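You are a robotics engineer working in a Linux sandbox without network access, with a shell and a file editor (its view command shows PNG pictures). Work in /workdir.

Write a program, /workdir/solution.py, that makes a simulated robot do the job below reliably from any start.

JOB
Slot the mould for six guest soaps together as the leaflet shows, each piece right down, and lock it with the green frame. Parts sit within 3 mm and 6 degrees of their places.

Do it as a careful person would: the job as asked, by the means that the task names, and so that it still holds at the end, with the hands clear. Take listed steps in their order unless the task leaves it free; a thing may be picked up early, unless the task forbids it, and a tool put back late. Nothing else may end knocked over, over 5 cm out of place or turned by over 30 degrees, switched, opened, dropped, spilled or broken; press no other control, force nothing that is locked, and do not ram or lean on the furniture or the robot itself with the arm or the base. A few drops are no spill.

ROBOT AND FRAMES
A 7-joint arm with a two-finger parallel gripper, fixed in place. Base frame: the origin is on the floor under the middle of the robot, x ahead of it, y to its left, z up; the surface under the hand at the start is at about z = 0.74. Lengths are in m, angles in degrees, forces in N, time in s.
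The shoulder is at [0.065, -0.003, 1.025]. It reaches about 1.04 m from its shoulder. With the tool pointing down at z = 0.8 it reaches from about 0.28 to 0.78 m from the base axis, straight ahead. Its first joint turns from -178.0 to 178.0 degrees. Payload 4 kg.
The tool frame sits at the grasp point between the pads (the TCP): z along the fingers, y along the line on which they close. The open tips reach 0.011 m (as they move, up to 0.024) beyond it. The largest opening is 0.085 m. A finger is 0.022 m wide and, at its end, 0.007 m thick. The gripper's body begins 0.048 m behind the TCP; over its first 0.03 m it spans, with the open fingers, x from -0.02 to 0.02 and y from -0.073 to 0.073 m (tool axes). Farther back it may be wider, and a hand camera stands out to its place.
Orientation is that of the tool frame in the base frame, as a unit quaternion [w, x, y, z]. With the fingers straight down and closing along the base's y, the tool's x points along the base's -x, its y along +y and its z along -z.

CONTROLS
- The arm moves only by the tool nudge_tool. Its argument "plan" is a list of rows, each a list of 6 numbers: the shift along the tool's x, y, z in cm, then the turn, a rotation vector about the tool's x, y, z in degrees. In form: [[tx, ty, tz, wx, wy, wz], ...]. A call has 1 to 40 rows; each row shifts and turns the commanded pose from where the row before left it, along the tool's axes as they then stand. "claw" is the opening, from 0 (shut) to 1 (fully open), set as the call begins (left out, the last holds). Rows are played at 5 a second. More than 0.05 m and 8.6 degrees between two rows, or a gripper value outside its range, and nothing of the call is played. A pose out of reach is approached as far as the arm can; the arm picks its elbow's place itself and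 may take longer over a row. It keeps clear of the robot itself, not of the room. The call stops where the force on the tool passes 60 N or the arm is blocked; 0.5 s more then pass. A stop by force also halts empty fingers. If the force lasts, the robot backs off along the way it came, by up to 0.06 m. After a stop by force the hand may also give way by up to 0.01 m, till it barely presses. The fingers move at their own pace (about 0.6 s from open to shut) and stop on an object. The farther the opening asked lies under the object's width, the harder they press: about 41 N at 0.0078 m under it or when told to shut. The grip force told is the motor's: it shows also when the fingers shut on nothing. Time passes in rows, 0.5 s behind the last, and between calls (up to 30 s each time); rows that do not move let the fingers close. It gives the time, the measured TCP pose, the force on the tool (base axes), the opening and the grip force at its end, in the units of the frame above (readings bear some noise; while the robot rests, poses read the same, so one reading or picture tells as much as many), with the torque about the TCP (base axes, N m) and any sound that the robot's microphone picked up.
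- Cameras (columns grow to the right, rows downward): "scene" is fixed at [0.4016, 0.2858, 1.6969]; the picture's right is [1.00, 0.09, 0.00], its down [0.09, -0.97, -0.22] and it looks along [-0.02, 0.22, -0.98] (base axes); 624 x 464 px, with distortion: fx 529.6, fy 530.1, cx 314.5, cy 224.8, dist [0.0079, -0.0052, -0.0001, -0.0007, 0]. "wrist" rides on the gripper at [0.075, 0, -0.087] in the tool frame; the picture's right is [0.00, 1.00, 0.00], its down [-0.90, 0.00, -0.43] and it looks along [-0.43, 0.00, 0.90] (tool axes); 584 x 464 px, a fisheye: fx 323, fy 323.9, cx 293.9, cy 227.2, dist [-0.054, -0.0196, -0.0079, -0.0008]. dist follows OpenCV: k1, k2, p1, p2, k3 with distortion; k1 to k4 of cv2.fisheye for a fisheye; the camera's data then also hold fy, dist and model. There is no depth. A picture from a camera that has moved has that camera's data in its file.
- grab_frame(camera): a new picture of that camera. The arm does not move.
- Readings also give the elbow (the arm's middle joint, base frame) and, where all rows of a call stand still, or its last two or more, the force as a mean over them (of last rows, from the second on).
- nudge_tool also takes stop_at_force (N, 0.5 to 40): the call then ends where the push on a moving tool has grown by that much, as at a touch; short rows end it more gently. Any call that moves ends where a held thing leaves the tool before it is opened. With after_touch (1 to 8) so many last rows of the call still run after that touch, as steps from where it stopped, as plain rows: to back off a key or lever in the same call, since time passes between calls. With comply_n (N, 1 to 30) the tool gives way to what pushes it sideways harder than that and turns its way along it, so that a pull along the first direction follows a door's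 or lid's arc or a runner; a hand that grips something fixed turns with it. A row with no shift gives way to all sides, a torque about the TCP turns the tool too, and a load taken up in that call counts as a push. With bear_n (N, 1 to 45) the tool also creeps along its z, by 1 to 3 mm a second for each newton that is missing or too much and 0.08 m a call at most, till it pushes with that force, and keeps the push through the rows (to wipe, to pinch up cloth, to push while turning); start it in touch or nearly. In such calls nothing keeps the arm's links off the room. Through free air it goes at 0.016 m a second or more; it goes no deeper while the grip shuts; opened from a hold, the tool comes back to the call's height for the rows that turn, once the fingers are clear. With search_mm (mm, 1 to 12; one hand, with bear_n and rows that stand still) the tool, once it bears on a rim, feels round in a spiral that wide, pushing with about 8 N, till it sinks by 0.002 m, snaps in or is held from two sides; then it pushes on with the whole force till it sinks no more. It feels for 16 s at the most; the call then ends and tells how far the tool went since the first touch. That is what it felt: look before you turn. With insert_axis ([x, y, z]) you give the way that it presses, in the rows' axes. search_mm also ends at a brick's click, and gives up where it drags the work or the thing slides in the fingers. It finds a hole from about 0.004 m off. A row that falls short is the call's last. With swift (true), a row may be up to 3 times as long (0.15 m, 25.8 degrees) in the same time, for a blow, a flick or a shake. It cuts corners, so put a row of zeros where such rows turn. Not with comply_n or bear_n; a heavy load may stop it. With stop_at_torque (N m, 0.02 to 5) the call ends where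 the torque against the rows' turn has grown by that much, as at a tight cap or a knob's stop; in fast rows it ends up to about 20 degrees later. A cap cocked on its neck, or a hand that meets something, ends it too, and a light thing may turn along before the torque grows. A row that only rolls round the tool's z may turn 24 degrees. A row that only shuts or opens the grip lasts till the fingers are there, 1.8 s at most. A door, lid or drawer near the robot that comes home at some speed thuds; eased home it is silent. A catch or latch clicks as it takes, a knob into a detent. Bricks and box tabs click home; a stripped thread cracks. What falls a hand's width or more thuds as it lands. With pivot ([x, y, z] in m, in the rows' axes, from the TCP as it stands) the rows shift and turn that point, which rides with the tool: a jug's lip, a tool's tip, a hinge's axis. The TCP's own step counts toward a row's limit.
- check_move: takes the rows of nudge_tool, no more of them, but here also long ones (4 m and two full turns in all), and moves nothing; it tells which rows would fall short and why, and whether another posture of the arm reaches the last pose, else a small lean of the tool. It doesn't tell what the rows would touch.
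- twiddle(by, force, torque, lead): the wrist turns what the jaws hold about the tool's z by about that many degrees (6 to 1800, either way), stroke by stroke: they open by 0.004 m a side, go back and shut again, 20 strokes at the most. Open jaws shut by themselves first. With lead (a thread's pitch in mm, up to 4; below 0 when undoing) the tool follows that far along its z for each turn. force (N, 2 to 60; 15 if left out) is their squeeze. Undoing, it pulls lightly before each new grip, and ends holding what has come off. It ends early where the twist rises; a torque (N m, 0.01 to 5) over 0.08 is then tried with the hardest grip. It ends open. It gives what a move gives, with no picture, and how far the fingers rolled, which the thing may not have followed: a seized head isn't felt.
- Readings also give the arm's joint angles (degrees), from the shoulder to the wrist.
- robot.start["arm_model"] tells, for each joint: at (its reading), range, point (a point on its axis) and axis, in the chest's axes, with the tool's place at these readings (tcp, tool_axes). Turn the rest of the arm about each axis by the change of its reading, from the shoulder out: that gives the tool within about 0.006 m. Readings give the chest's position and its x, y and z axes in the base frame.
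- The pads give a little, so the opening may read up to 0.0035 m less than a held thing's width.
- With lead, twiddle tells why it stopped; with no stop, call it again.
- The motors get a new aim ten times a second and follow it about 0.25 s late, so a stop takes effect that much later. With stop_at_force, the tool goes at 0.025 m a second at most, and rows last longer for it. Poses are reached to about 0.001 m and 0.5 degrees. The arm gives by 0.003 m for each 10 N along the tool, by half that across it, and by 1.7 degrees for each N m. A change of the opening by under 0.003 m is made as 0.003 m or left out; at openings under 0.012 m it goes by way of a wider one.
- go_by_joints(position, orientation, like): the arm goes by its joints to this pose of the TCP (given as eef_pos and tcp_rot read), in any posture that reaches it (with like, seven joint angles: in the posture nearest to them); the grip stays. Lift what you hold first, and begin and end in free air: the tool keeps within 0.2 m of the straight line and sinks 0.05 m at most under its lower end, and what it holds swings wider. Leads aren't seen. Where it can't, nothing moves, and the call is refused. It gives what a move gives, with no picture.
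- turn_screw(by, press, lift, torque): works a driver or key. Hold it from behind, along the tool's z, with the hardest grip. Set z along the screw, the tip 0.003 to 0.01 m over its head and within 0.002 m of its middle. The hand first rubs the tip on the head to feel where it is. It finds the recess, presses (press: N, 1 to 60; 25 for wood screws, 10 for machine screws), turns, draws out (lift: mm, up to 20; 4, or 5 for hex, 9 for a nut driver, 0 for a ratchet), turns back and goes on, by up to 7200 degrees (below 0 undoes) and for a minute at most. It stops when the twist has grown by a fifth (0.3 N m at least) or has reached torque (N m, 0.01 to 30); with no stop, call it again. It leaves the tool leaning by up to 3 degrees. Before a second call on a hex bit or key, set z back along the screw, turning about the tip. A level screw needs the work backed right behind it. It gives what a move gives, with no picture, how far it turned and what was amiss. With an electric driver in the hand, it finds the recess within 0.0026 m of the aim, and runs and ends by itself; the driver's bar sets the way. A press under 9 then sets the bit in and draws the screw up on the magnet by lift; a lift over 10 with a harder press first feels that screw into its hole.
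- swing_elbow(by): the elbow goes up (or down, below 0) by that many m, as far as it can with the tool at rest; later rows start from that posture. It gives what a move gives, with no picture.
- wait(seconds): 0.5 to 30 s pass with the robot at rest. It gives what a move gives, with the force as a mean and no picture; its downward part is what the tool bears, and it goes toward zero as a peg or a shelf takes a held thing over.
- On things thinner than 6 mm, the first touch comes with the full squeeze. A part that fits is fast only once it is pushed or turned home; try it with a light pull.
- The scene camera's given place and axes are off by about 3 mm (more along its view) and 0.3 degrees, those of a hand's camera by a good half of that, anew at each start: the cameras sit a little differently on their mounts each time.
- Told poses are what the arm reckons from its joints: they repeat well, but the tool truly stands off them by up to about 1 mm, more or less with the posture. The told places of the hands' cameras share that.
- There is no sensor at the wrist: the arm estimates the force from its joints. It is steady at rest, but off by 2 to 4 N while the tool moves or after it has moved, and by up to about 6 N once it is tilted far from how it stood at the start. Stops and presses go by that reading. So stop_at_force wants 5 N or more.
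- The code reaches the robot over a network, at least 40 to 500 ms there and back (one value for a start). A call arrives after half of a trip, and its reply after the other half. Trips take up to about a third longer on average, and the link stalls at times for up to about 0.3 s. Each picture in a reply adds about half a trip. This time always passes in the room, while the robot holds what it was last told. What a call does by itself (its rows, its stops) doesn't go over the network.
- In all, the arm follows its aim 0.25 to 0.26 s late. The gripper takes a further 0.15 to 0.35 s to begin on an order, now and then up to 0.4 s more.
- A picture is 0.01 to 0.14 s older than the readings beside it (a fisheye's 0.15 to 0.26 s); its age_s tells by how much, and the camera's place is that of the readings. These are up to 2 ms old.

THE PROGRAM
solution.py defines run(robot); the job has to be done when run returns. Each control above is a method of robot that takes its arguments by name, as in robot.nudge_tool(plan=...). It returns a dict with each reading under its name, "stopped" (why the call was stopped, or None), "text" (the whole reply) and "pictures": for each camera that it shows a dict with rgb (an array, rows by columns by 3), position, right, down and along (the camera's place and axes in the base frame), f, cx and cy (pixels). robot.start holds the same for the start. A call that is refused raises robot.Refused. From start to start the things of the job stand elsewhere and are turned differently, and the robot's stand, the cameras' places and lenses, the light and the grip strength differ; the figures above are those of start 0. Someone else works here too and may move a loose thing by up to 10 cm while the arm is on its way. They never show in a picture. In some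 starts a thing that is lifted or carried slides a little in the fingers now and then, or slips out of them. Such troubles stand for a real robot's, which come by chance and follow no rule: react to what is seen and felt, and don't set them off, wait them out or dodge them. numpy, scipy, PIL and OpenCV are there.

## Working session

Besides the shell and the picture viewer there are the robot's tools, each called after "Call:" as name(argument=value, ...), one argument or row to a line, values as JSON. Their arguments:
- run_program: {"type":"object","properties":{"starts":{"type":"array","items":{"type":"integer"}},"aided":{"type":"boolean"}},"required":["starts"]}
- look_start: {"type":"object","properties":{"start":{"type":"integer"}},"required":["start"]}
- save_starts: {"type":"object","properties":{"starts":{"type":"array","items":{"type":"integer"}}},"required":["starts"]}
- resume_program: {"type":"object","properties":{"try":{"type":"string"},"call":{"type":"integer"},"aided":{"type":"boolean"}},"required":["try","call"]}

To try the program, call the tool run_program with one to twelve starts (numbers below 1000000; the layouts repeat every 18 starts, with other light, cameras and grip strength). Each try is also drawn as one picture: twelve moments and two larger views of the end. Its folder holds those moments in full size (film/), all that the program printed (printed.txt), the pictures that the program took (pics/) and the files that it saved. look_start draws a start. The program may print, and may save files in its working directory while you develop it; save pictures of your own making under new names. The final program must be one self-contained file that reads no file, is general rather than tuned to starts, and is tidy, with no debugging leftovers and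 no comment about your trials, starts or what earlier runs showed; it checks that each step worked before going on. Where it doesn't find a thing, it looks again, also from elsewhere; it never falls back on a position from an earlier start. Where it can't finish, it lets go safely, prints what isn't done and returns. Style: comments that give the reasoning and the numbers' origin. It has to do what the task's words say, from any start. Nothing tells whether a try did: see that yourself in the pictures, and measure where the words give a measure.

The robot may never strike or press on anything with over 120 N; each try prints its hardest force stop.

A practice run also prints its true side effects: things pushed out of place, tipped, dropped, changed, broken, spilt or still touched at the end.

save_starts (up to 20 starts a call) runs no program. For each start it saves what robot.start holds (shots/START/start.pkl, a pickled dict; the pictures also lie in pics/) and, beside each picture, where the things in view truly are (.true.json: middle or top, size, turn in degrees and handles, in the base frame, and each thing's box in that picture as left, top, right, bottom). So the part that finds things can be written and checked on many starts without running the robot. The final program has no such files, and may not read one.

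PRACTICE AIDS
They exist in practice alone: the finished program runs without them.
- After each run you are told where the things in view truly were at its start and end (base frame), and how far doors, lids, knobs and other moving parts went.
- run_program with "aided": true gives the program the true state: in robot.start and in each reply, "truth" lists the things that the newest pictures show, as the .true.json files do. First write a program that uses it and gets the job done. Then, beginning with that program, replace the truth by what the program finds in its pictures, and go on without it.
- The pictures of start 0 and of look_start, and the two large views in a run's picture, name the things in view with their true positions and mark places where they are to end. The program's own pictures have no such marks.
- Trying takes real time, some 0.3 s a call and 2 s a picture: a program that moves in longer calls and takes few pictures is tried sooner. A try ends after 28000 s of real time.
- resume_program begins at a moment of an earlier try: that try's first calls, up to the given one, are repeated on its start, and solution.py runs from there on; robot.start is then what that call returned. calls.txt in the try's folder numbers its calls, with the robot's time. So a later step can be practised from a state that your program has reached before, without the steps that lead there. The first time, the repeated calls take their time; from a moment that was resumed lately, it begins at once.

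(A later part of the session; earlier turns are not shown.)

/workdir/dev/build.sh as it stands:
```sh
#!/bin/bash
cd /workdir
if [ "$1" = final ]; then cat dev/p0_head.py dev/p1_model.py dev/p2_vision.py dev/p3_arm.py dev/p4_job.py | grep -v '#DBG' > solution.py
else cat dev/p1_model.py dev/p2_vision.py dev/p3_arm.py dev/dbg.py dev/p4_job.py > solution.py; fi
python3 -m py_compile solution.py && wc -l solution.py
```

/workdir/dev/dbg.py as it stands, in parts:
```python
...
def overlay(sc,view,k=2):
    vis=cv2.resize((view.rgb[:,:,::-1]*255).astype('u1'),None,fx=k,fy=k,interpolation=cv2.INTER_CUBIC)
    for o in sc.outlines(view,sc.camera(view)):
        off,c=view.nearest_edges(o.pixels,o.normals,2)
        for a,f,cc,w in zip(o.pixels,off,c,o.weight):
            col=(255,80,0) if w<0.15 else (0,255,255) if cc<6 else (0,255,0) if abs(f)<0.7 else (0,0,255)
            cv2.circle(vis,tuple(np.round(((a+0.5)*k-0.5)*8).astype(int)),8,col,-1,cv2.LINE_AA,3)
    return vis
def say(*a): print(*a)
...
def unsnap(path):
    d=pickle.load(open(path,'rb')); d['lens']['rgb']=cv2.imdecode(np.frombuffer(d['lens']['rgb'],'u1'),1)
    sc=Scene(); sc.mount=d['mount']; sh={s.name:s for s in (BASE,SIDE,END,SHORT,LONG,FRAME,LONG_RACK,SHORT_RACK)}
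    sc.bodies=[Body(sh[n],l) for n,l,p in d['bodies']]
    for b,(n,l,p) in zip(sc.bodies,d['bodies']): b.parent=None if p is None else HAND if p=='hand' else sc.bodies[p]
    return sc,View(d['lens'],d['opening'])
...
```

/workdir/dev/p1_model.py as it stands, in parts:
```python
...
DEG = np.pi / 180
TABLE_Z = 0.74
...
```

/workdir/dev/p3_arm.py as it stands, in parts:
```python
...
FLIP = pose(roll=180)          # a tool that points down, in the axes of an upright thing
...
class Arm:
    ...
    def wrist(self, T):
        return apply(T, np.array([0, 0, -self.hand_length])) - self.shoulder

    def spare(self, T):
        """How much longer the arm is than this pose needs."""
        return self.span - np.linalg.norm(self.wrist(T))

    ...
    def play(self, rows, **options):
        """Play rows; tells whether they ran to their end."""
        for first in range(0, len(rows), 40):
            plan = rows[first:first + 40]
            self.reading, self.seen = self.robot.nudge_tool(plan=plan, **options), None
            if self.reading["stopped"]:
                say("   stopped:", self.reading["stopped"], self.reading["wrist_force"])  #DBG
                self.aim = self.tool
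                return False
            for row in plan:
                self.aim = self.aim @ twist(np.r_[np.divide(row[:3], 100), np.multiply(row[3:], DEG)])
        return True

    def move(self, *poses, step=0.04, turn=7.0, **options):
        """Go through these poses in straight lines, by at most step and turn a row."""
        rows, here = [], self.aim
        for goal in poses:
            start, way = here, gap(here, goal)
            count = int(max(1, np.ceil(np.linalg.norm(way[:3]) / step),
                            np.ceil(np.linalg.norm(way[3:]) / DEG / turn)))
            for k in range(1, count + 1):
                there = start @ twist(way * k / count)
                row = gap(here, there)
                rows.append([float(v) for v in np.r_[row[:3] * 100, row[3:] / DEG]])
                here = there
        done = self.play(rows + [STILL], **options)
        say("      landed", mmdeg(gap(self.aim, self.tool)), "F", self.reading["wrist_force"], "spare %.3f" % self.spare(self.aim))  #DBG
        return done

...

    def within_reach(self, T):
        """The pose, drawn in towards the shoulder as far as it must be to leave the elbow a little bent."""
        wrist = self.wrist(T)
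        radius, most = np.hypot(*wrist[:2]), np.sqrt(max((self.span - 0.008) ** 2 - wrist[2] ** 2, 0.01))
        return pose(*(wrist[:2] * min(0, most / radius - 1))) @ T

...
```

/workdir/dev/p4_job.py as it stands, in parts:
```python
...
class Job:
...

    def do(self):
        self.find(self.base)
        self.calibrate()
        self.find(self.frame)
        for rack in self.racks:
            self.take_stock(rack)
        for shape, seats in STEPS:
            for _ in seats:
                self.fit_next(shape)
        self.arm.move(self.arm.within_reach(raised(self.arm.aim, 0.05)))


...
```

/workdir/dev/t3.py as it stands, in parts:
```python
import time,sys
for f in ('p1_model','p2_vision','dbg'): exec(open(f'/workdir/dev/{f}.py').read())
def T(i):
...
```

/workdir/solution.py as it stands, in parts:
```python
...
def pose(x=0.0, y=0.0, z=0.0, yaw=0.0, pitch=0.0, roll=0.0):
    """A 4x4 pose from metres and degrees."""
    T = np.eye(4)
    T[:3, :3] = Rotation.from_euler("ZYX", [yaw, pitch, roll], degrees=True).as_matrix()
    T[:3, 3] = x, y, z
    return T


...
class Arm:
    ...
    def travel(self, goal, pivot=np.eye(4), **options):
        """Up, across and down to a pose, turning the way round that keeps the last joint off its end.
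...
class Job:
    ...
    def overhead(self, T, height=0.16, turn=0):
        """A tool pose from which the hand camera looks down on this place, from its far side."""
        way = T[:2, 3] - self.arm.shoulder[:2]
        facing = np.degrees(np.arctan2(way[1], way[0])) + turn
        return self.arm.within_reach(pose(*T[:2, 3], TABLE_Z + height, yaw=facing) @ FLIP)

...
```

View /workdir/runs/009_start13/film.png

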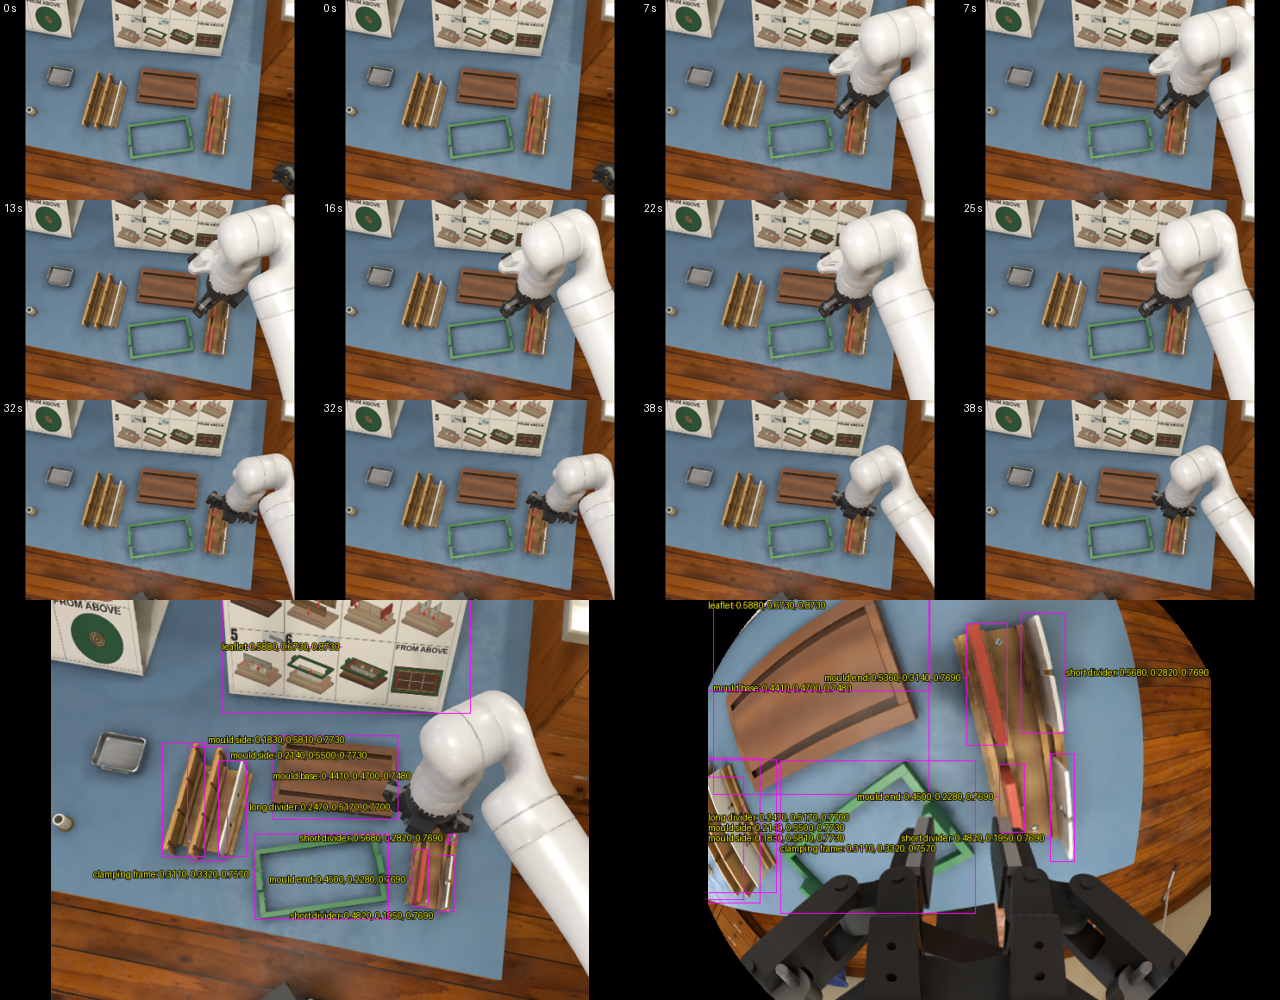

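```bash
cd /workdir; cp solution.py /tmp/s.py; cat >> solution.py <<'EOF'

def run(robot):
    job=Job(robot); arm=job.arm
    print(arm.shoulder,arm.span,arm.hand_length)
    class R:
        def nudge_tool(s,**k):
            print(np.array(k['plan'])); print(robot.check_move(plan=k['plan'])['text']); r=robot.nudge_tool(**k); print(r['text']); return r
    arm.robot=R()
    arm.travel(job.overhead(pose(.441,.47,.74)))
EOF
```

```text
(no output)
```

Call:
run_program(
  starts=[13],
  aided=true,
)

```text
start 13: the program ran to its end; ended at 4 s after 2 calls; force stops 0; side effects: none; picture: runs/010_start13/film.png
truly, at the start (base frame, m): mould base middle [0.441, 0.47, 0.748], turned -41.0 degrees; mould side middle [0.183, 0.581, 0.773], turned -135.0 degrees; mould side middle [0.214, 0.55, 0.773], turned -135.0 degrees; mould end middle [0.45, 0.228, 0.769], turned -45.0 degrees; mould end middle [0.536, 0.314, 0.769], turned -45.0 degrees; short divider middle [0.482, 0.195, 0.769], turned -45.0 degrees; short divider middle [0.568, 0.282, 0.769], turned -45.0 degrees; long divider middle [0.247, 0.517, 0.77], turned 45.0 degrees; clamping frame middle [0.311, 0.332, 0.757], turned 154.0 degrees
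truly, at the end (base frame, m): mould base middle [0.441, 0.47, 0.748], turned -41.0 degrees; mould side middle [0.183, 0.581, 0.773], turned -135.0 degrees; mould side middle [0.214, 0.55, 0.773], turned -135.0 degrees; mould end middle [0.45, 0.228, 0.769], turned -45.0 degrees; mould end middle [0.536, 0.314, 0.769], turned -45.0 degrees; short divider middle [0.482, 0.195, 0.769], turned -45.0 degrees; short divider middle [0.568, 0.282, 0.769], turned -45.0 degrees; long divider middle [0.247, 0.517, 0.77], turned 45.0 degrees; clamping frame middle [0.311, 0.332, 0.757], turned 154.0 degrees
[ 0.06 -0.    1.02] 0.7352657789485733 0.30950085621852486
[[-0.    0.    0.    0.    0.    0.  ]
 [ 0.05  2.3  -0.    0.03  0.01  6.45]
 [ 0.31  2.28 -0.    0.02  0.01  6.45]
 [ 0.56  2.23 -0.    0.02  0.01  6.45]
 [ 0.81  2.16 -0.    0.02  0.01  6.45]
 [ 1.05  2.05 -0.    0.02  0.01  6.45]
 [ 1.27  1.92 -0.    0.02  0.01  6.45]
 [ 1.48  1.77 -0.    0.02  0.01  6.45]
 [ 1.67  1.59 -0.    0.02  0.01  6.45]
 [ 1.84  1.39 -0.    0.01  0.01  6.45]
 [ 1.98  1.18 -0.    0.01  0.01  6.45]
 [ 2.1   0.95 -0.    0.01  0.01  6.45]
 [ 2.19  0.7  -0.    0.01  0.01  6.45]
 [ 2.26  0.45 -0.    0.01  0.01  6.45]
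 [ 2.3   0.2  -0.    0.01  0.01  6.45]
 [ 2.3  -0.06 -0.    0.01  0.01  6.45]
 [ 2.28 -0.32 -0.    0.01  0.01  6.45]
 [ 2.23 -0.58 -0.    0.    0.01  6.45]
 [ 2.15 -0.82 -0.    0.    0.01  6.45]
 [ 2.05 -1.06 -0.    0.    0.01  6.45]
 [ 1.91 -1.28 -0.    0.    0.01  6.45]
 [-0.   -0.    3.99  0.    0.   -0.  ]
 [ 0.   -0.    3.99  0.    0.   -0.  ]
 [ 0.   -0.    3.99  0.    0.   -0.  ]
 [ 0.   -0.    3.99  0.    0.   -0.  ]
 [ 0.    0.    0.    0.    0.    0.  ]]
would fall short: row 14, 15, 16, 17, 18, 19, 20, 21 (row 14: joint 1 at its end (1 is at the shoulder); short by 0.022 m and 6.0 degrees; another posture of the arm reaches the last pose)
clock: 3.7
eef_pos: [0.4471, 0.2868, 1.0595]
tcp_rot: [0.001, 0.63, 0.776, 0.001]
wrist_force: [-1.3, 2.5, 0.8]
wrist_torque: [-0.53, -0.28, 0.02]
width: 0.0851
grip_force: 0.0
joint angles: [175.4, -45.6, 93.8, 75.4, 46.1, 97.4, 29.6]
elbow: [0.356, -0.011, 1.3239]
out of reach, approached as far as the arm can: row 14 (row 14: joint 1 at its end (1 is at the shoulder); short by 0.022 m and 6.0 degrees)
joints allow a turn about the tool's z of: [200.0, -150.0]
chest position: [-0.0001, -0.0001, 1.0248]
chest axes: [[1.0, 0.0, 0.0], [0.0, 1.0, 0.0], [0.0, 0.0, 1.0]]
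      landed [-138.47  120.11 -159.5    -0.16    0.06  -50.89] F [-1.3, 2.5, 0.8] spare 0.103
   resync [-138.47  120.11 -159.5    -0.16    0.06  -50.89]
```

```bash
cd /workdir; python3 - <<'EOF'
import pickle,numpy as np
for i in range(18):
    st=pickle.load(open(f'/workdir/shots/{i}/start.pkl','rb')); print(i,st['joint angles'],st['eef_pos'],st['tcp_rot'],st['elbow'])
print(st['arm_model'])
EOF
```

```text
0 [60.1, 26.1, -0.1, 83.9, 0.0, 70.0, 119.8] [0.2975, 0.4177, 0.9857] [0.0, -0.001, 1.0, 0.0] [0.1568, 0.1582, 1.403]
1 [-15.0, 26.9, -48.4, 92.6, 21.0, 70.2, 142.4] [0.4683, 0.1305, 0.9883] [-0.001, 0.0, 1.0, 0.0] [0.2379, -0.0561, 1.4021]
2 [68.0, 14.6, -0.7, 89.5, 0.2, 75.8, 111.4] [0.209, 0.383, 1.0457] [0.0, -0.002, 1.0, 0.0] [0.1051, 0.0969, 1.4319]
3 [-27.4, 29.5, -66.2, 76.9, 26.7, 90.2, 144.4] [0.4869, 0.0876, 1.0888] [0.0, 0.0, 1.0, 0.0] [0.235, -0.101, 1.3942]
4 [70.4, 15.1, -0.2, 87.3, 0.1, 77.4, 109.3] [0.1972, 0.394, 1.0536] [0.0, 0.0, 1.0, 0.001] [0.1021, 0.102, 1.4308]
5 [65.3, 17.5, -1.2, 85.6, 0.4, 76.9, 113.5] [0.2333, 0.3961, 1.0457] [0.0, 0.0, 1.0, 0.0] [0.1179, 0.113, 1.426]
6 [-23.0, 36.3, -54.5, 80.8, 29.5, 77.9, 147.8] [0.5392, 0.0671, 0.9947] [0.0, -0.001, 1.0, 0.0] [0.282, -0.103, 1.367]
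7 [78.4, 18.2, 0.3, 78.3, -0.1, 83.5, 101.9] [0.1492, 0.4348, 1.0791] [0.0, -0.001, 1.0, 0.0] [0.0922, 0.128, 1.424]
8 [73.2, 16.6, 0.5, 89.0, -0.1, 74.4, 107.3] [0.1839, 0.4049, 1.0338] [0.0, 0.001, 1.0, 0.0] [0.0999, 0.1139, 1.4281]
9 [77.0, 21.6, 0.7, 85.1, -0.3, 73.3, 103.7] [0.1652, 0.4436, 1.0165] [0.0, 0.001, 1.0, 0.0] [0.1001, 0.15, 1.4159]
10 [-27.7, 35.4, -52.7, 80.5, 28.1, 77.7, 154.3] [0.5431, 0.0213, 0.9976] [0.0, 0.0, 1.0, 0.0] [0.2681, -0.1179, 1.3709]
11 [116.3, -38.6, 77.6, 95.4, 37.7, 93.3, 140.7] [0.4231, -0.0232, 1.0705] [0.001, 0.0, 1.0, 0.0] [0.183, -0.2259, 1.3579]
12 [65.5, 20.2, -5.3, 92.1, 2.1, 67.6, 108.8] [0.2129, 0.4078, 0.9916] [0.001, -0.001, 1.0, 0.001] [0.1251, 0.129, 1.42]
13 [126.9, -43.5, 79.1, 92.7, 42.9, 95.4, 133.2] [0.451, 0.0093, 1.0596] [0.002, 0.0, 1.0, 0.0] [0.2401, -0.221, 1.335]
14 [71.9, 19.7, -0.2, 89.8, 0.1, 70.5, 107.9] [0.1937, 0.4173, 1.0065] [0.0, 0.0, 1.0, 0.0] [0.1089, 0.1328, 1.4209]
15 [-26.0, 29.0, -61.9, 79.1, 25.4, 86.6, 145.9] [0.4916, 0.0859, 1.0699] [0.0, 0.0, 1.0, 0.0] [0.235, -0.095, 1.3959]
16 [-26.9, 36.8, -53.7, 82.7, 29.9, 75.4, 151.3] [0.5423, 0.0328, 0.9794] [0.0, -0.001, 1.0, 0.0] [0.2781, -0.119, 1.3651]
17 [10.5, 30.5, 42.9, 83.9, -21.1, 73.8, -145.6] [0.5273, -0.1324, 0.9857] [0.0, 0.0, 1.0, 0.0] [0.2748, 0.033, 1.3849]
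{'at': [10.49, 30.49, 42.94, 83.94, -21.09, 73.82, -145.65], 'range': [[-175.0, 175.0], [-126.0, 126.0], [-175.0, 175.0], [2.0, 145.0], [-175.0, 175.0], [-117.0, 117.0], [-175.0, 175.0]], 'point': [[0.06, 0.0, -0.1284], [0.061, -0.0053, 0.0], [0.1671, 0.0079, 0.1813], [0.2749, 0.0326, 0.3604], [0.443, -0.0751, 0.3001], [0.5271, -0.1324, 0.2706], [0.5272, -0.1323, 0.1032]], 'axis': [[0.0, 0.0, 1.0], [-0.1821, 0.9833, 0.0], [-0.4989, -0.0924, -0.8617], [0.4439, 0.8267, -0.3456], [-0.7928, 0.5421, 0.2785], [0.5644, 0.8255, 0.0], [-0.0001, 0.0001, 1.0]], 'slides': [False, False, False, False, False, False, False], 'tcp': [0.5272, -0.1323, -0.0389], 'tool_axes': [[-1.0, 0.0002, -0.0001], [0.0002, 1.0, -0.0001], [0.0001, -0.0001, -1.0]]}
```

```bash
cd /workdir; python3 - <<'EOF'
s=open('dev/p3_arm.py').read()
s=s.replace('''            if self.reading["stopped"]:
                say("   stopped:", self.reading["stopped"], self.reading["wrist_force"])  #DBG
''','''            if self.reading["stopped"] or "out of reach" in self.reading["text"]:
                say("   stopped:", self.reading["stopped"], self.reading["wrist_force"], [l for l in self.reading["text"].split("\\n") if "reach" in l], self.reading["joint angles"])  #DBG
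''')
s=s.replace('''    def within_reach(self, T):''','''    def straighten(self):
        """Bring the arm into its plain posture, elbow up, in which every joint has room on both sides."""
        x, y, _ = self.wrist(self.tool)
        for swing, radius in ((0, 0.45), (0, 0.38), (20, 0.45), (-20, 0.45), (0, 0.52)):
            bearing = np.arctan2(y, x) / DEG + swing
            goal = pose(*self.shoulder[:2], TABLE_Z + 0.33, yaw=bearing) @ pose(x=radius, yaw=90) @ FLIP
            try:
                self.reading = self.robot.go_by_joints(
                    position=goal[:3, 3].tolist(), like=[bearing, 20, 0, 80, 0, 80, 90],
                    orientation=np.roll(Rotation.from_matrix(goal[:3, :3]).as_quat(), 1).tolist())
            except self.robot.Refused as refusal:
                say("refused", refusal)  #DBG
                continue
            self.seen = None
            self.aim = self.tool
            say("straightened", self.reading["joint angles"], self.reading["clock"], self.reading["stopped"])  #DBG
            if self.reading["joint angles"][1] > 0 and abs(self.reading["joint angles"][2]) < 20:
                return

    def within_reach(self, T):''')
s=s.replace('''"spare %.3f" % self.spare(self.aim))''','''"spare %.3f" % self.spare(self.aim), "j3", self.reading["joint angles"][2])''')
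open('dev/p3_arm.py','w').write(s)
s=open('dev/p4_job.py').read()
s=s.replace('''    def do(self):
''','''    def do(self):
        self.arm.straighten()
''')
open('dev/p4_job.py','w').write(s)
EOF
dev/build.sh
```

```text
1076 solution.py
```

Call:
run_program(
  starts=[13],
)

```text
start 13: the program ran to its end; ended at 167 s after 101 calls; force stops 0; side effects: soap end1 is still touched; picture: runs/011_start13/film.png
truly, at the start (base frame, m): mould base middle [0.441, 0.47, 0.748], turned -41.0 degrees; mould side middle [0.183, 0.581, 0.773], turned -135.0 degrees; mould side middle [0.214, 0.55, 0.773], turned -135.0 degrees; mould end middle [0.45, 0.228, 0.769], turned -45.0 degrees; mould end middle [0.536, 0.314, 0.769], turned -45.0 degrees; short divider middle [0.482, 0.195, 0.769], turned -45.0 degrees; short divider middle [0.568, 0.282, 0.769], turned -45.0 degrees; long divider middle [0.247, 0.517, 0.77], turned 45.0 degrees; clamping frame middle [0.311, 0.332, 0.757], turned 154.0 degrees
truly, at the end (base frame, m): mould base middle [0.443, 0.472, 0.748], turned -41.0 degrees; mould side middle [0.411, 0.436, 0.775], turned -41.0 degrees; mould side middle [0.476, 0.512, 0.775], turned 139.0 degrees; mould end middle [0.45, 0.228, 0.769], turned -45.0 degrees; mould end middle [0.511, 0.416, 0.779], turned -41.0 degrees; short divider middle [0.482, 0.195, 0.769], turned -45.0 degrees; short divider middle [0.568, 0.282, 0.769], turned -45.0 degrees; long divider middle [0.247, 0.517, 0.77], turned 45.0 degrees; clamping frame middle [0.311, 0.332, 0.757], turned 154.0 degrees; leaflet middle [0.588, 0.673, 0.873], turned -40.0 degrees
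 0.86 [ 0.13 -0.2   3.35  0.    0.04  0.19] w 0.0080
   settle base match 0.88 moved [-0.01  0.11  0.26  0.07  0.2  -0.1 ]
      [snap 27]
hover x 0.97 y [1.46 0.39] z [64.74 64.35] F [-0.2, 2.2, -0.2] gate [-0.27 -0.3  -0.53]
      landed [ 0.    0.44 -0.16 -0.05 -0.01 -0.17] F [-0.6, 0.7, 2.3] spare 0.091 j3 -4.2
   held match 0.81 [ 0.2  -0.24  4.21  0.   -0.18  0.13] w 0.0080
   settle base match 0.89 moved [0.38 0.11 0.08 0.04 0.01 0.03]
      [snap 28]
above x -0.44 y [0.17 0.11] z [49.69 54.9 ] F [-0.6, 0.7, 2.3] gate [-0.5  -0.21 -0.54]
      landed [-0.25  0.05  0.18 -0.09 -0.09  0.08] F [0.2, -0.2, -0.4] spare 0.092 j3 -4.2
      landed [ 0.63  0.18 -0.67 -0.04 -0.19 -0.08] F [2.6, -0.7, 2.1] spare 0.093 j3 -4.2
   held match 0.78 [ 0.27 -0.15  5.22  0.   -0.55  0.21] w 0.0080
   settle base match 0.84 moved [ 0.05 -0.29  0.02 -0.04  0.01 -0.  ]
      [snap 29]
PECK end [44. 49.] try 0 x 0.21 y [-0.04  0.55] z [44.99 50.94] F [2.6, -0.7, 2.1] gate [-0.43 -0.49  0.03]
      landed [ 0.45 -0.18 -0.46  0.06 -0.15 -0.08] F [-1.4, 1.8, 1.1] spare 0.092 j3 -4.3
      landed [ 0.75  0.22 -0.63  0.06  0.05  0.14] F [1.6, -1.5, -0.2] spare 0.094 j3 -4.3
      landed [ 0.69  0.43 -0.12  0.11 -0.05 -0.07] F [-0.7, 0.2, 2.9] spare 0.095 j3 -4.4
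   held match 0.87 [ 0.35 -0.17  5.42  0.   -0.76  0.2 ] w 0.0080
   settle base match 0.86 moved [-0.2   0.29 -0.05 -0.01  0.01 -0.03]
      [snap 30]
PECK end [44. 49.] try 1 x 0.53 y [0.52 0.38] z [43.99 49.39] F [-0.7, 0.2, 2.9] gate [-0.51 -0.53  0.04]
      landed [ 0.98  0.22 -0.06  0.12 -0.25 -0.07] F [-0.9, 0.6, 0.6] spare 0.096 j3 -4.4
      landed [ 0.86  0.25 -0.56 -0.09 -0.27 -0.07] F [0.8, 0.5, -1.1] spare 0.115 j3 -4.6
   held match 0.80 [ 0.49 -0.27  4.83  0.   -0.7   0.07] w 0.0080
   settle base match 0.77 moved [ 0.19 -0.67 -0.08  0.05 -0.02  0.05]
      [snap 31]
PECK end [44. 44.] try 0 x 0.96 y [0.46 0.59] z [44.05 44.31] F [0.8, 0.5, -1.1] gate [-0.39 -0.35  0.02]
      landed [ 0.49  0.19  0.12 -0.11 -0.17  0.09] F [0.8, 0.6, -1.0] spare 0.114 j3 -4.6
      landed [ 0.63  0.14 -1.08 -0.17 -0.32  0.09] F [-2.6, -0.1, 1.0] spare 0.121 j3 -4.5
      landed [ 0.83  0.15 -5.88 -0.17 -0.32  0.09] F [-4.4, -2.0, 7.1] spare 0.122 j3 -4.5
   held match 0.88 [ 0.57 -0.19  4.07  0.   -1.2   0.06] w 0.0080
   settle base match 0.51 moved [-0.12  0.31  0.21 -0.11  0.08 -0.01]
      [snap 32]
HOME x 1.62 y [-0.2   0.18] z [2.88 4.43] F [-4.4, -2.0, 7.1] gate [-0.06 -0.5   0.21]
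Not done: a end did not go in
```

```bash
cd /workdir; grep -v '^      \[snap' runs/011_start13/printed.txt | cut -c1-170 | head -130
```

```text
straightened [0.8, 19.3, -0.5, 78.5, 0.2, 82.3, 90.2] 6.3 None
   sweep base 0.82 [0.44 0.47] 138
      landed [ 1.19  0.55 -0.7  -0.31  0.11  0.07] F [-0.5, 1.3, 0.2] spare 0.099 j3 -0.5
   settle base match 0.99 moved [ 2.34  0.52  0.82 -0.04 -0.1   1.11]
      landed [ 0.87 -1.09 -0.2   0.04  0.11  0.16] F [1.6, -0.4, -0.4] spare 0.105 j3 19.0
      landed [ 0.88  0.78 -1.1  -0.05  0.1   0.04] F [-1.9, -0.2, 0.1] spare 0.105 j3 -1.2
      landed [-1.1   0.64 -0.6  -0.22  0.08  0.27] F [-0.7, 1.1, 1.4] spare 0.105 j3 -22.5
   settle base match 0.99 moved [ 0.01  0.   -0.05  0.03  0.04  0.03]
mount [-1.15  3.88  2.21 -0.03  0.13  0.08] [np.float64(1.0), np.float64(0.98), np.float64(1.0)]
   sweep frame 0.27 [0.31 0.33] 156
      landed [ 1.22  0.68 -0.3  -0.15  0.31  0.1 ] F [-0.8, 0.8, 0.8] spare 0.279 j3 -3.9
   settle frame match 0.96 moved [-0.92  1.6   0.85  0.01 -0.12 -1.93]
   sweep rack of the long parts 0.43 [0.21 0.55] -132
      landed [ 1.3   0.65  0.3  -0.23  0.11  0.07] F [-1.3, 0.8, -0.9] spare 0.132 j3 -8.4
   settle rack of the long parts match 0.88 moved [ 3.73  4.09  0.11 -0.17 -0.01 -2.92]
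   stock side [np.float64(0.93), np.float64(0.49)] [ 0.01 -0.3   0.12 -0.08 -0.02  0.01] 
   stock side [np.float64(0.92), np.float64(0.54)] [ 0.   -0.33  0.11 -0.1  -0.    0.02] 
   stock long divider [np.float64(0.92)] [-0.1  -0.36  0.47 -0.17 -0.03  0.04] 
   sweep rack of the short parts 0.42 [0.51 0.26] -138
      landed [ 0.86  0.05 -0.7  -0.06  0.22 -0.11] F [0.2, -0.3, 1.0] spare 0.185 j3 4.0
   settle rack of the short parts match 0.94 moved [ 2.97 -1.45  0.65  0.09  0.01  3.15]
   stock end [np.float64(0.9)] [ 0.27  0.26 -0.06  0.37  0.    0.26] 
   stock end [np.float64(0.85)] [ 0.25  0.17  0.15  0.09  0.   -0.01] 
   stock short divider [np.float64(0.98)] [-0.2   0.37 -0.02  0.19 -0.    0.2 ] 
   stock short divider [np.float64(1.0)] [-0.02  0.26 -0.02  0.1  -0.   -0.06] 
== side cost 0.9 clock 49.1
      landed [ 1.2   0.66 -0.25 -0.15  0.08  0.42] F [-1.3, 1.6, -1.1] spare 0.152 j3 -0.7
   spot side match 0.93 [-0.24 -0.09  0.54 -0.12  0.06  0.05] 
      landed [ 1.58  0.35 -0.5  -0.16  0.06 -0.04] F [0.1, 2.2, -0.7] spare 0.154 j3 -0.8
      landed [ 1.72  0.49  0.3  -0.16  0.06 -0.04] F [-1.8, 0.5, -0.3] spare 0.159 j3 -0.8
   width 0.0128 38.8 [-0.2, 1.0, -1.0]
      landed [ 1.51  0.7  -0.01 -0.16  0.06 -0.04] F [-1.2, 0.7, -0.6] spare 0.155 j3 -0.9
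      landed [ 0.69 -0.35  0.04  0.16 -0.01  0.15] F [0.4, -0.2, -1.1] spare 0.073 j3 17.8
   held match 0.79 [ 1.7  -0.19  0.38 -0.01  0.57  0.07] w 0.0128
   settle base match 1.00 moved [ 0.32 -0.43  1.3  -0.01 -0.11 -0.06]
hover x -1.07 y [0.3  0.15] z [23.24 20.96] F [0.4, -0.2, -1.1] gate [0. 0. 0.]
      landed [ 0.62 -1.37 -0.46  0.01  0.08 -0.12] F [-1.8, 1.1, 0.1] spare 0.074 j3 16.5
   held match 0.78 [ 1.67 -0.18  0.3  -0.01  0.62  0.09] w 0.0128
   settle base match 0.99 moved [-0.59  0.1  -0.48  0.03  0.05  0.  ]
above x -0.66 y [1.7  1.07] z [10.93 15.86] F [-1.8, 1.1, 0.1] gate [0. 0. 0.]
      landed [ 0.09 -1.57 -0.67  0.03  0.08 -0.25] F [-1.7, 1.2, 0.1] spare 0.074 j3 16.5
      landed [ 0.2  -0.64 -1.77 -0.01  0.59  0.11] F [-3.0, -1.4, 3.0] spare 0.075 j3 16.8
   held match 0.78 [ 1.62 -0.2   0.33 -0.    0.69 -0.02] w 0.0128
   settle base match 1.00 moved [ 0.21 -0.07  0.13 -0.01  0.04  0.03]
PECK side [ 5. 10.] try 0 x 0.17 y [-0.06  0.61] z [ 7.54 10.68] F [-3.0, -1.4, 3.0] gate [0. 0. 0.]
      landed [ 0.41 -1.2  -0.88  0.14  0.04 -0.26] F [-0.4, 2.1, -0.8] spare 0.075 j3 16.5
      landed [ 0.63 -1.23 -0.77  0.12  0.07 -0.11] F [0.6, 0.7, -1.9] spare 0.074 j3 16.5
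      landed [ 0.62 -0.95 -0.67  0.02  0.11 -0.11] F [-0.3, 0.9, -0.3] spare 0.075 j3 16.4
   held match 0.72 [ 1.49 -0.2   0.39 -0.01  0.82 -0.  ] w 0.0128
   settle base match 1.00 moved [-0.13 -1.13 -0.02  0.01 -0.07  0.32]
PECK side [ 5. 10.] try 1 x 0.18 y [-0.47  0.37] z [ 6.31 10.41] F [-0.3, 0.9, -0.3] gate [0. 0. 0.]
      landed [-0.01 -0.57 -0.65 -0.1   0.24  0.45] F [-1.3, -1.2, -1.3] spare 0.074 j3 16.4
      landed [ 0.33 -1.01 -1.48  0.15  0.17  0.09] F [-0.3, -1.2, 0.0] spare 0.074 j3 17.1
   held match 0.75 [ 1.59 -0.16  0.36 -0.    0.68  0.08] w 0.0128
   settle base match 1.00 moved [-0.18 -0.93 -0.31  0.01  0.06  0.12]
PECK side [5. 5.] try 0 x 0.97 y [-0.35 -0.02] z [6.1  6.39] F [-0.3, -1.2, 0.0] gate [0. 0. 0.]
      landed [ 0.63 -0.63 -1.06  0.02 -0.09  0.08] F [-1.9, -2.1, -0.5] spare 0.073 j3 17.0
      landed [ 0.78 -0.62 -0.77  0.16 -0.02  0.08] F [-0.9, 0.1, 0.6] spare 0.073 j3 17.0
      landed [ 0.44 -1.01 -2.16  0.03  0.27  0.23] F [-2.0, 0.2, 2.4] spare 0.074 j3 17.2
   held match 0.73 [ 1.61 -0.17  0.31 -0.01  0.62  0.18] w 0.0128
   settle base match 1.00 moved [ 0.08 -1.07  0.25 -0.02 -0.01 -0.12]
HOME x 0.59 y [ 0.03 -0.36] z [1.12 0.4 ] F [-2.0, 0.2, 2.4] gate [0. 0. 0.]
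      landed [ 0.23 -0.81 -0.96  0.13 -0.13  0.23] F [-0.7, 0.1, -1.1] spare 0.067 j3 17.2
      landed [-0.04 -0.77 -0.72  0.12 -0.13  0.08] F [-0.5, -1.3, -0.1] spare 0.115 j3 19.5
   settle base match 0.93 moved [-0.07  0.15 -0.24 -0.06  0.12  0.03]
CHECK side match 0.83 [-0.41  0.06 -0.52  0.51  0.37 -0.14] 
== side cost 1.5 clock 90.1
      landed [ 1.27  0.7  -0.54  0.01  0.25  0.07] F [0.6, 0.6, 0.6] spare 0.129 j3 -1.5
   spot side match 0.91 [ 0.15 -0.95  0.24 -1.02  0.02 -0.01] 
      landed [ 1.65  0.16 -0.86 -0.2   0.08  0.06] F [1.6, -0.8, 2.6] spare 0.134 j3 -2.0
      landed [ 1.51  0.18 -0.16 -0.2   0.08  0.06] F [-1.6, 0.0, 0.8] spare 0.140 j3 -1.9
   width 0.0128 38.4 [-1.2, 0.5, 2.5]
      landed [ 1.44  0.24 -0.47 -0.2   0.08  0.06] F [-2.0, 1.2, -1.1] spare 0.135 j3 -2.0
      landed [-0.72  1.04 -0.2  -0.14 -0.02  0.08] F [-0.9, 1.3, -0.3] spare 0.166 j3 -23.7
   held match 0.83 [ 1.8  -0.21 -0.25 -0.02  0.04  0.09] w 0.0128
   settle base match 0.88 moved [ 0.05  0.34  0.03  0.01 -0.1   0.07]
hover x -1.28 y [-1.27 -1.26] z [22.79 22.87] F [-0.9, 1.3, -0.3] gate [0. 0. 0.]
      landed [-0.99  1.41 -1.05 -0.14  0.01  0.09] F [0.6, -0.1, -0.4] spare 0.168 j3 -22.5
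   held match 0.83 [ 1.93 -0.2  -0.27 -0.02 -0.07  0.1 ] w 0.0128
   settle base match 0.88 moved [ 0.13  0.44 -0.18  0.01  0.03 -0.03]
above x -0.56 y [-1.66 -1.5 ] z [10.9  16.14] F [0.6, -0.1, -0.4] gate [0. 0. 0.]
      landed [-1.09  1.36 -0.7  -0.14 -0.07  0.06] F [0.3, -0.3, 0.6] spare 0.168 j3 -22.5
      landed [-0.81  1.38 -0.61 -0.14 -0.06  0.02] F [0.4, -1.1, -0.5] spare 0.169 j3 -22.4
   held match 0.81 [ 1.66 -0.2  -0.22 -0.03  0.2   0.14] w 0.0128
   settle base match 0.89 moved [-0.08 -0.29 -0.75 -0.02  0.05  0.02]
PECK side [ 5. 10.] try 0 x 0.19 y [-0.96 -0.98] z [ 6.77 10.79] F [0.4, -1.1, -0.5] gate [0. 0. 0.]
      landed [-0.89  1.45 -0.81 -0.14 -0.07  0.06] F [-2.5, 1.1, -0.9] spare 0.169 j3 -22.4
      landed [-0.98  1.33 -0.43 -0.11  0.25  0.04] F [-1.7, 1.7, 1.5] spare 0.168 j3 -22.5
      landed [-1.26  1.16 -0.83 -0.17 -0.22  0.04] F [-1.4, 1.0, -0.7] spare 0.169 j3 -22.1
   held match 0.80 [ 1.78 -0.15 -0.24 -0.03  0.11  0.19] w 0.0128
   settle base match 0.87 moved [ 0.06 -0.02  0.7  -0.   -0.05  0.07]
PECK side [ 5. 10.] try 1 x -0.79 y [-1.   -1.17] z [ 4.24 10.4 ] F [-1.4, 1.0, -0.7] gate [0. 0. 0.]
      landed [-1.44  1.3  -1.09 -0.16 -0.36  0.05] F [-0.6, -0.1, -0.5] spare 0.169 j3 -22.2
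      landed [-1.38  1.41 -1.07  0.07 -0.17  0.01] F [1.6, -1.0, -1.0] spare 0.169 j3 -23.2
   held match 0.70 [ 1.75 -0.14 -0.21 -0.03  0.13  0.17] w 0.0128
   settle base match 0.90 moved [-0.11 -0.29  0.11  0.02 -0.02 -0.07]
PECK side [5. 5.] try 0 x 0.65 y [-0.87 -1.09] z [5.47 5.6 ] F [1.6, -1.0, -1.0] gate [0. 0. 0.]
      landed [-0.5   1.1  -0.97 -0.02 -0.02 -0.05] F [1.0, -0.5, -1.4] spare 0.169 j3 -23.2
      landed [-0.5   1.1  -1.87 -0.02 -0.02 -0.05] F [0.6, -0.1, -1.5] spare 0.169 j3 -23.2
      landed [-0.56  0.88 -1.47  0.02  0.09 -0.05] F [0.8, -0.3, 0.3] spare 0.170 j3 -23.2
   held match 0.64 [ 1.34 -0.17 -0.1  -0.02  0.6   0.11] w 0.0128
   settle base match 0.90 moved [ 0.26  0.23  0.19 -0.01 -0.01  0.  ]
HOME x 1.11 y [-0.93 -0.97] z [ 1.39 -0.8 ] F [0.8, -0.3, 0.3] gate [0. 0. 0.]
      landed [-0.55  0.74 -1.57  0.02  0.09 -0.05] F [-0.8, 1.3, -0.4] spare 0.161 j3 -24.5
      landed [-0.68  0.79 -1.38  0.02  0.09 -0.05] F [-1.2, 0.8, 1.0] spare 0.093 j3 -24.6
   settle base match 0.92 moved [-0.28 -0.11 -0.35 -0.04 -0.18  0.05]
CHECK side match 0.93 [-0.85  0.28 -0.74  0.25  0.23 -0.15] 
== end cost 0.2 clock 130.3
      landed [ 0.72  0.71 -1.73 -0.16  0.22  0.11] F [-0.6, 0.1, 0.2] spare 0.155 j3 -3.3
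   resync [ 0.72  0.71 -1.73 -0.16  0.22  0.11]
   spot end match 0.78 [-0.7   0.16 -0.19 -0.15 -0.01 -0.04] 
      landed [-0.06 -0.21 -0.02  0.14  0.05  0.07] F [-0.6, -0.4, 2.2] spare 0.156 j3 -3.5
      landed [ 0.15 -0.42 -0.02  0.14  0.05  0.07] F [-0.7, 1.1, 0.9] spare 0.161 j3 -3.4
   width 0.0080 38.6 [2.3, -0.6, 1.7]
      landed [ 0.36 -0.07  0.18  0.14  0.05  0.07] F [-1.0, 2.2, -0.7] spare 0.157 j3 -3.6
      landed [ 0.78 -0.07  0.19  0.19  0.15 -0.12] F [-0.2, 2.2, -0.2] spare 0.107 j3 -4.9
   held match 0.86 [ 0.13 -0.2   3.35  0.    0.04  0.19] w 0.0080
   settle base match 0.88 moved [-0.01  0.11  0.26  0.07  0.2  -0.1 ]
hover x 0.97 y [1.46 0.39] z [64.74 64.35] F [-0.2, 2.2, -0.2] gate [-0.27 -0.3  -0.53]
      landed [ 0.    0.44 -0.16 -0.05 -0.01 -0.17] F [-0.6, 0.7, 2.3] spare 0.091 j3 -4.2
   held match 0.81 [ 0.2  -0.24  4.21  0.   -0.18  0.13] w 0.0080
   settle base match 0.89 moved [0.38 0.11 0.08 0.04 0.01 0.03]
above x -0.44 y [0.17 0.11] z [49.69 54.9 ] F [-0.6, 0.7, 2.3] gate [-0.5  -0.21 -0.54]
      landed [-0.25  0.05  0.18 -0.09 -0.09  0.08] F [0.2, -0.2, -0.4] spare 0.092 j3 -4.2
      landed [ 0.63  0.18 -0.67 -0.04 -0.19 -0.08] F [2.6, -0.7, 2.1] spare 0.093 j3 -4.2
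   held match 0.78 [ 0.27 -0.15  5.22  0.   -0.55  0.21] w 0.0080
   settle base match 0.84 moved [ 0.05 -0.29  0.02 -0.04  0.01 -0.  ]
PECK end [44. 49.] try 0 x 0.21 y [-0.04  0.55] z [44.99 50.94] F [2.6, -0.7, 2.1] gate [-0.43 -0.49  0.03]
      landed [ 0.45 -0.18 -0.46  0.06 -0.15 -0.08] F [-1.4, 1.8, 1.1] spare 0.092 j3 -4.3
      landed [ 0.75  0.22 -0.63  0.06  0.05  0.14] F [1.6, -1.5, -0.2] spare 0.094 j3 -4.3
```

```bash
cd /workdir; ls runs/011_start13 | head -50 | tr '\n' ' '; cat > dev/v.py <<'EOF'
import sys
for f in ('p1_model','p2_vision','dbg'): exec(open(f'/workdir/dev/{f}.py').read())
run=glob.glob(f'/workdir/runs/{int(sys.argv[1]):03d}_*')[0]
k=float(sys.argv[2]); ims=[]
crop=[int(c) for c in os.environ.get('CROP','0,584,0,464').split(',')]
for n in sys.argv[3:]:
    raw=n.endswith('r'); n=int(n.rstrip('r'))
    sc,v=unsnap((glob.glob(f'{run}/snap{n:03d}.pkl')+glob.glob(f'{run}/*/snap{n:03d}.pkl'))[0])
    if raw: sc.bodies=[]
    im=overlay(sc,v,k)[int(crop[2]*k):int(crop[3]*k),int(crop[0]*k):int(crop[1]*k)]
    ims.append(cv2.putText(im.copy(),str(n),(5,25),0,.8,(255,255,255),2))
c=int(os.environ.get('COLS',len(ims)))
while len(ims)%c: ims.append(ims[0]*0)
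cv2.imwrite('/workdir/pics/a.png',np.vstack([np.hstack(ims[i:i+c]) for i in range(0,len(ims),c)]))
EOF
CROP=150,450,0,400 python3 dev/v.py 11 3 28 28r
```

```text
calls.txt film film.png pics printed.txt snap001.pkl snap002.pkl snap003.pkl snap004.pkl snap005.pkl snap006.pkl snap007.pkl snap008.pkl snap009.pkl snap010.pkl snap011.pkl snap012.pkl snap013.pkl snap014.pkl snap015.pkl snap016.pkl snap017.pkl snap018.pkl snap019.pkl snap020.pkl snap021.pkl snap022.pkl snap023.pkl snap024.pkl snap025.pkl snap026.pkl snap027.pkl snap028.pkl snap029.pkl snap030.pkl snap031.pkl snap032.pkl solution.py 
```

View /workdir/pics/a.png

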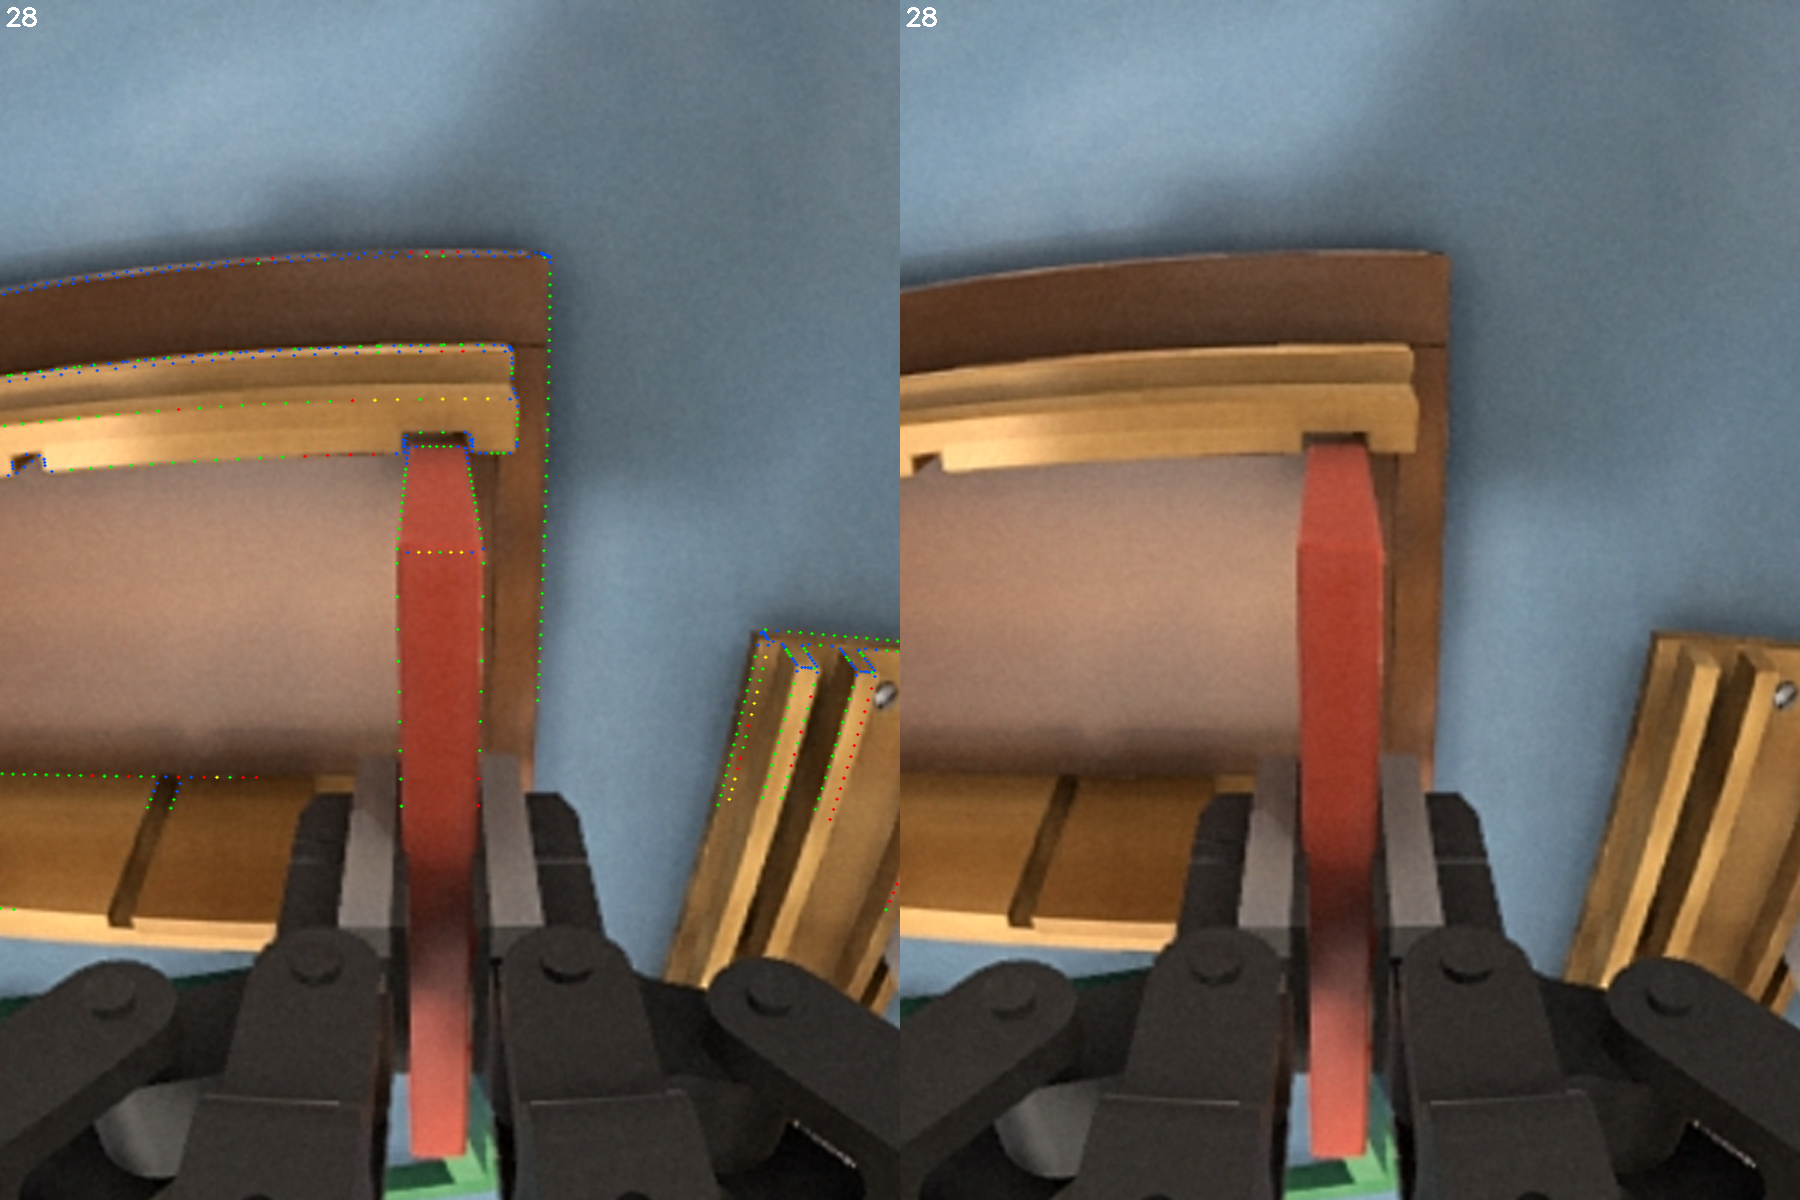

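```bash
cd /workdir; COLS=2 python3 dev/v.py 11 1.6 28r 10r 18 25
```

```text
(no output)
```

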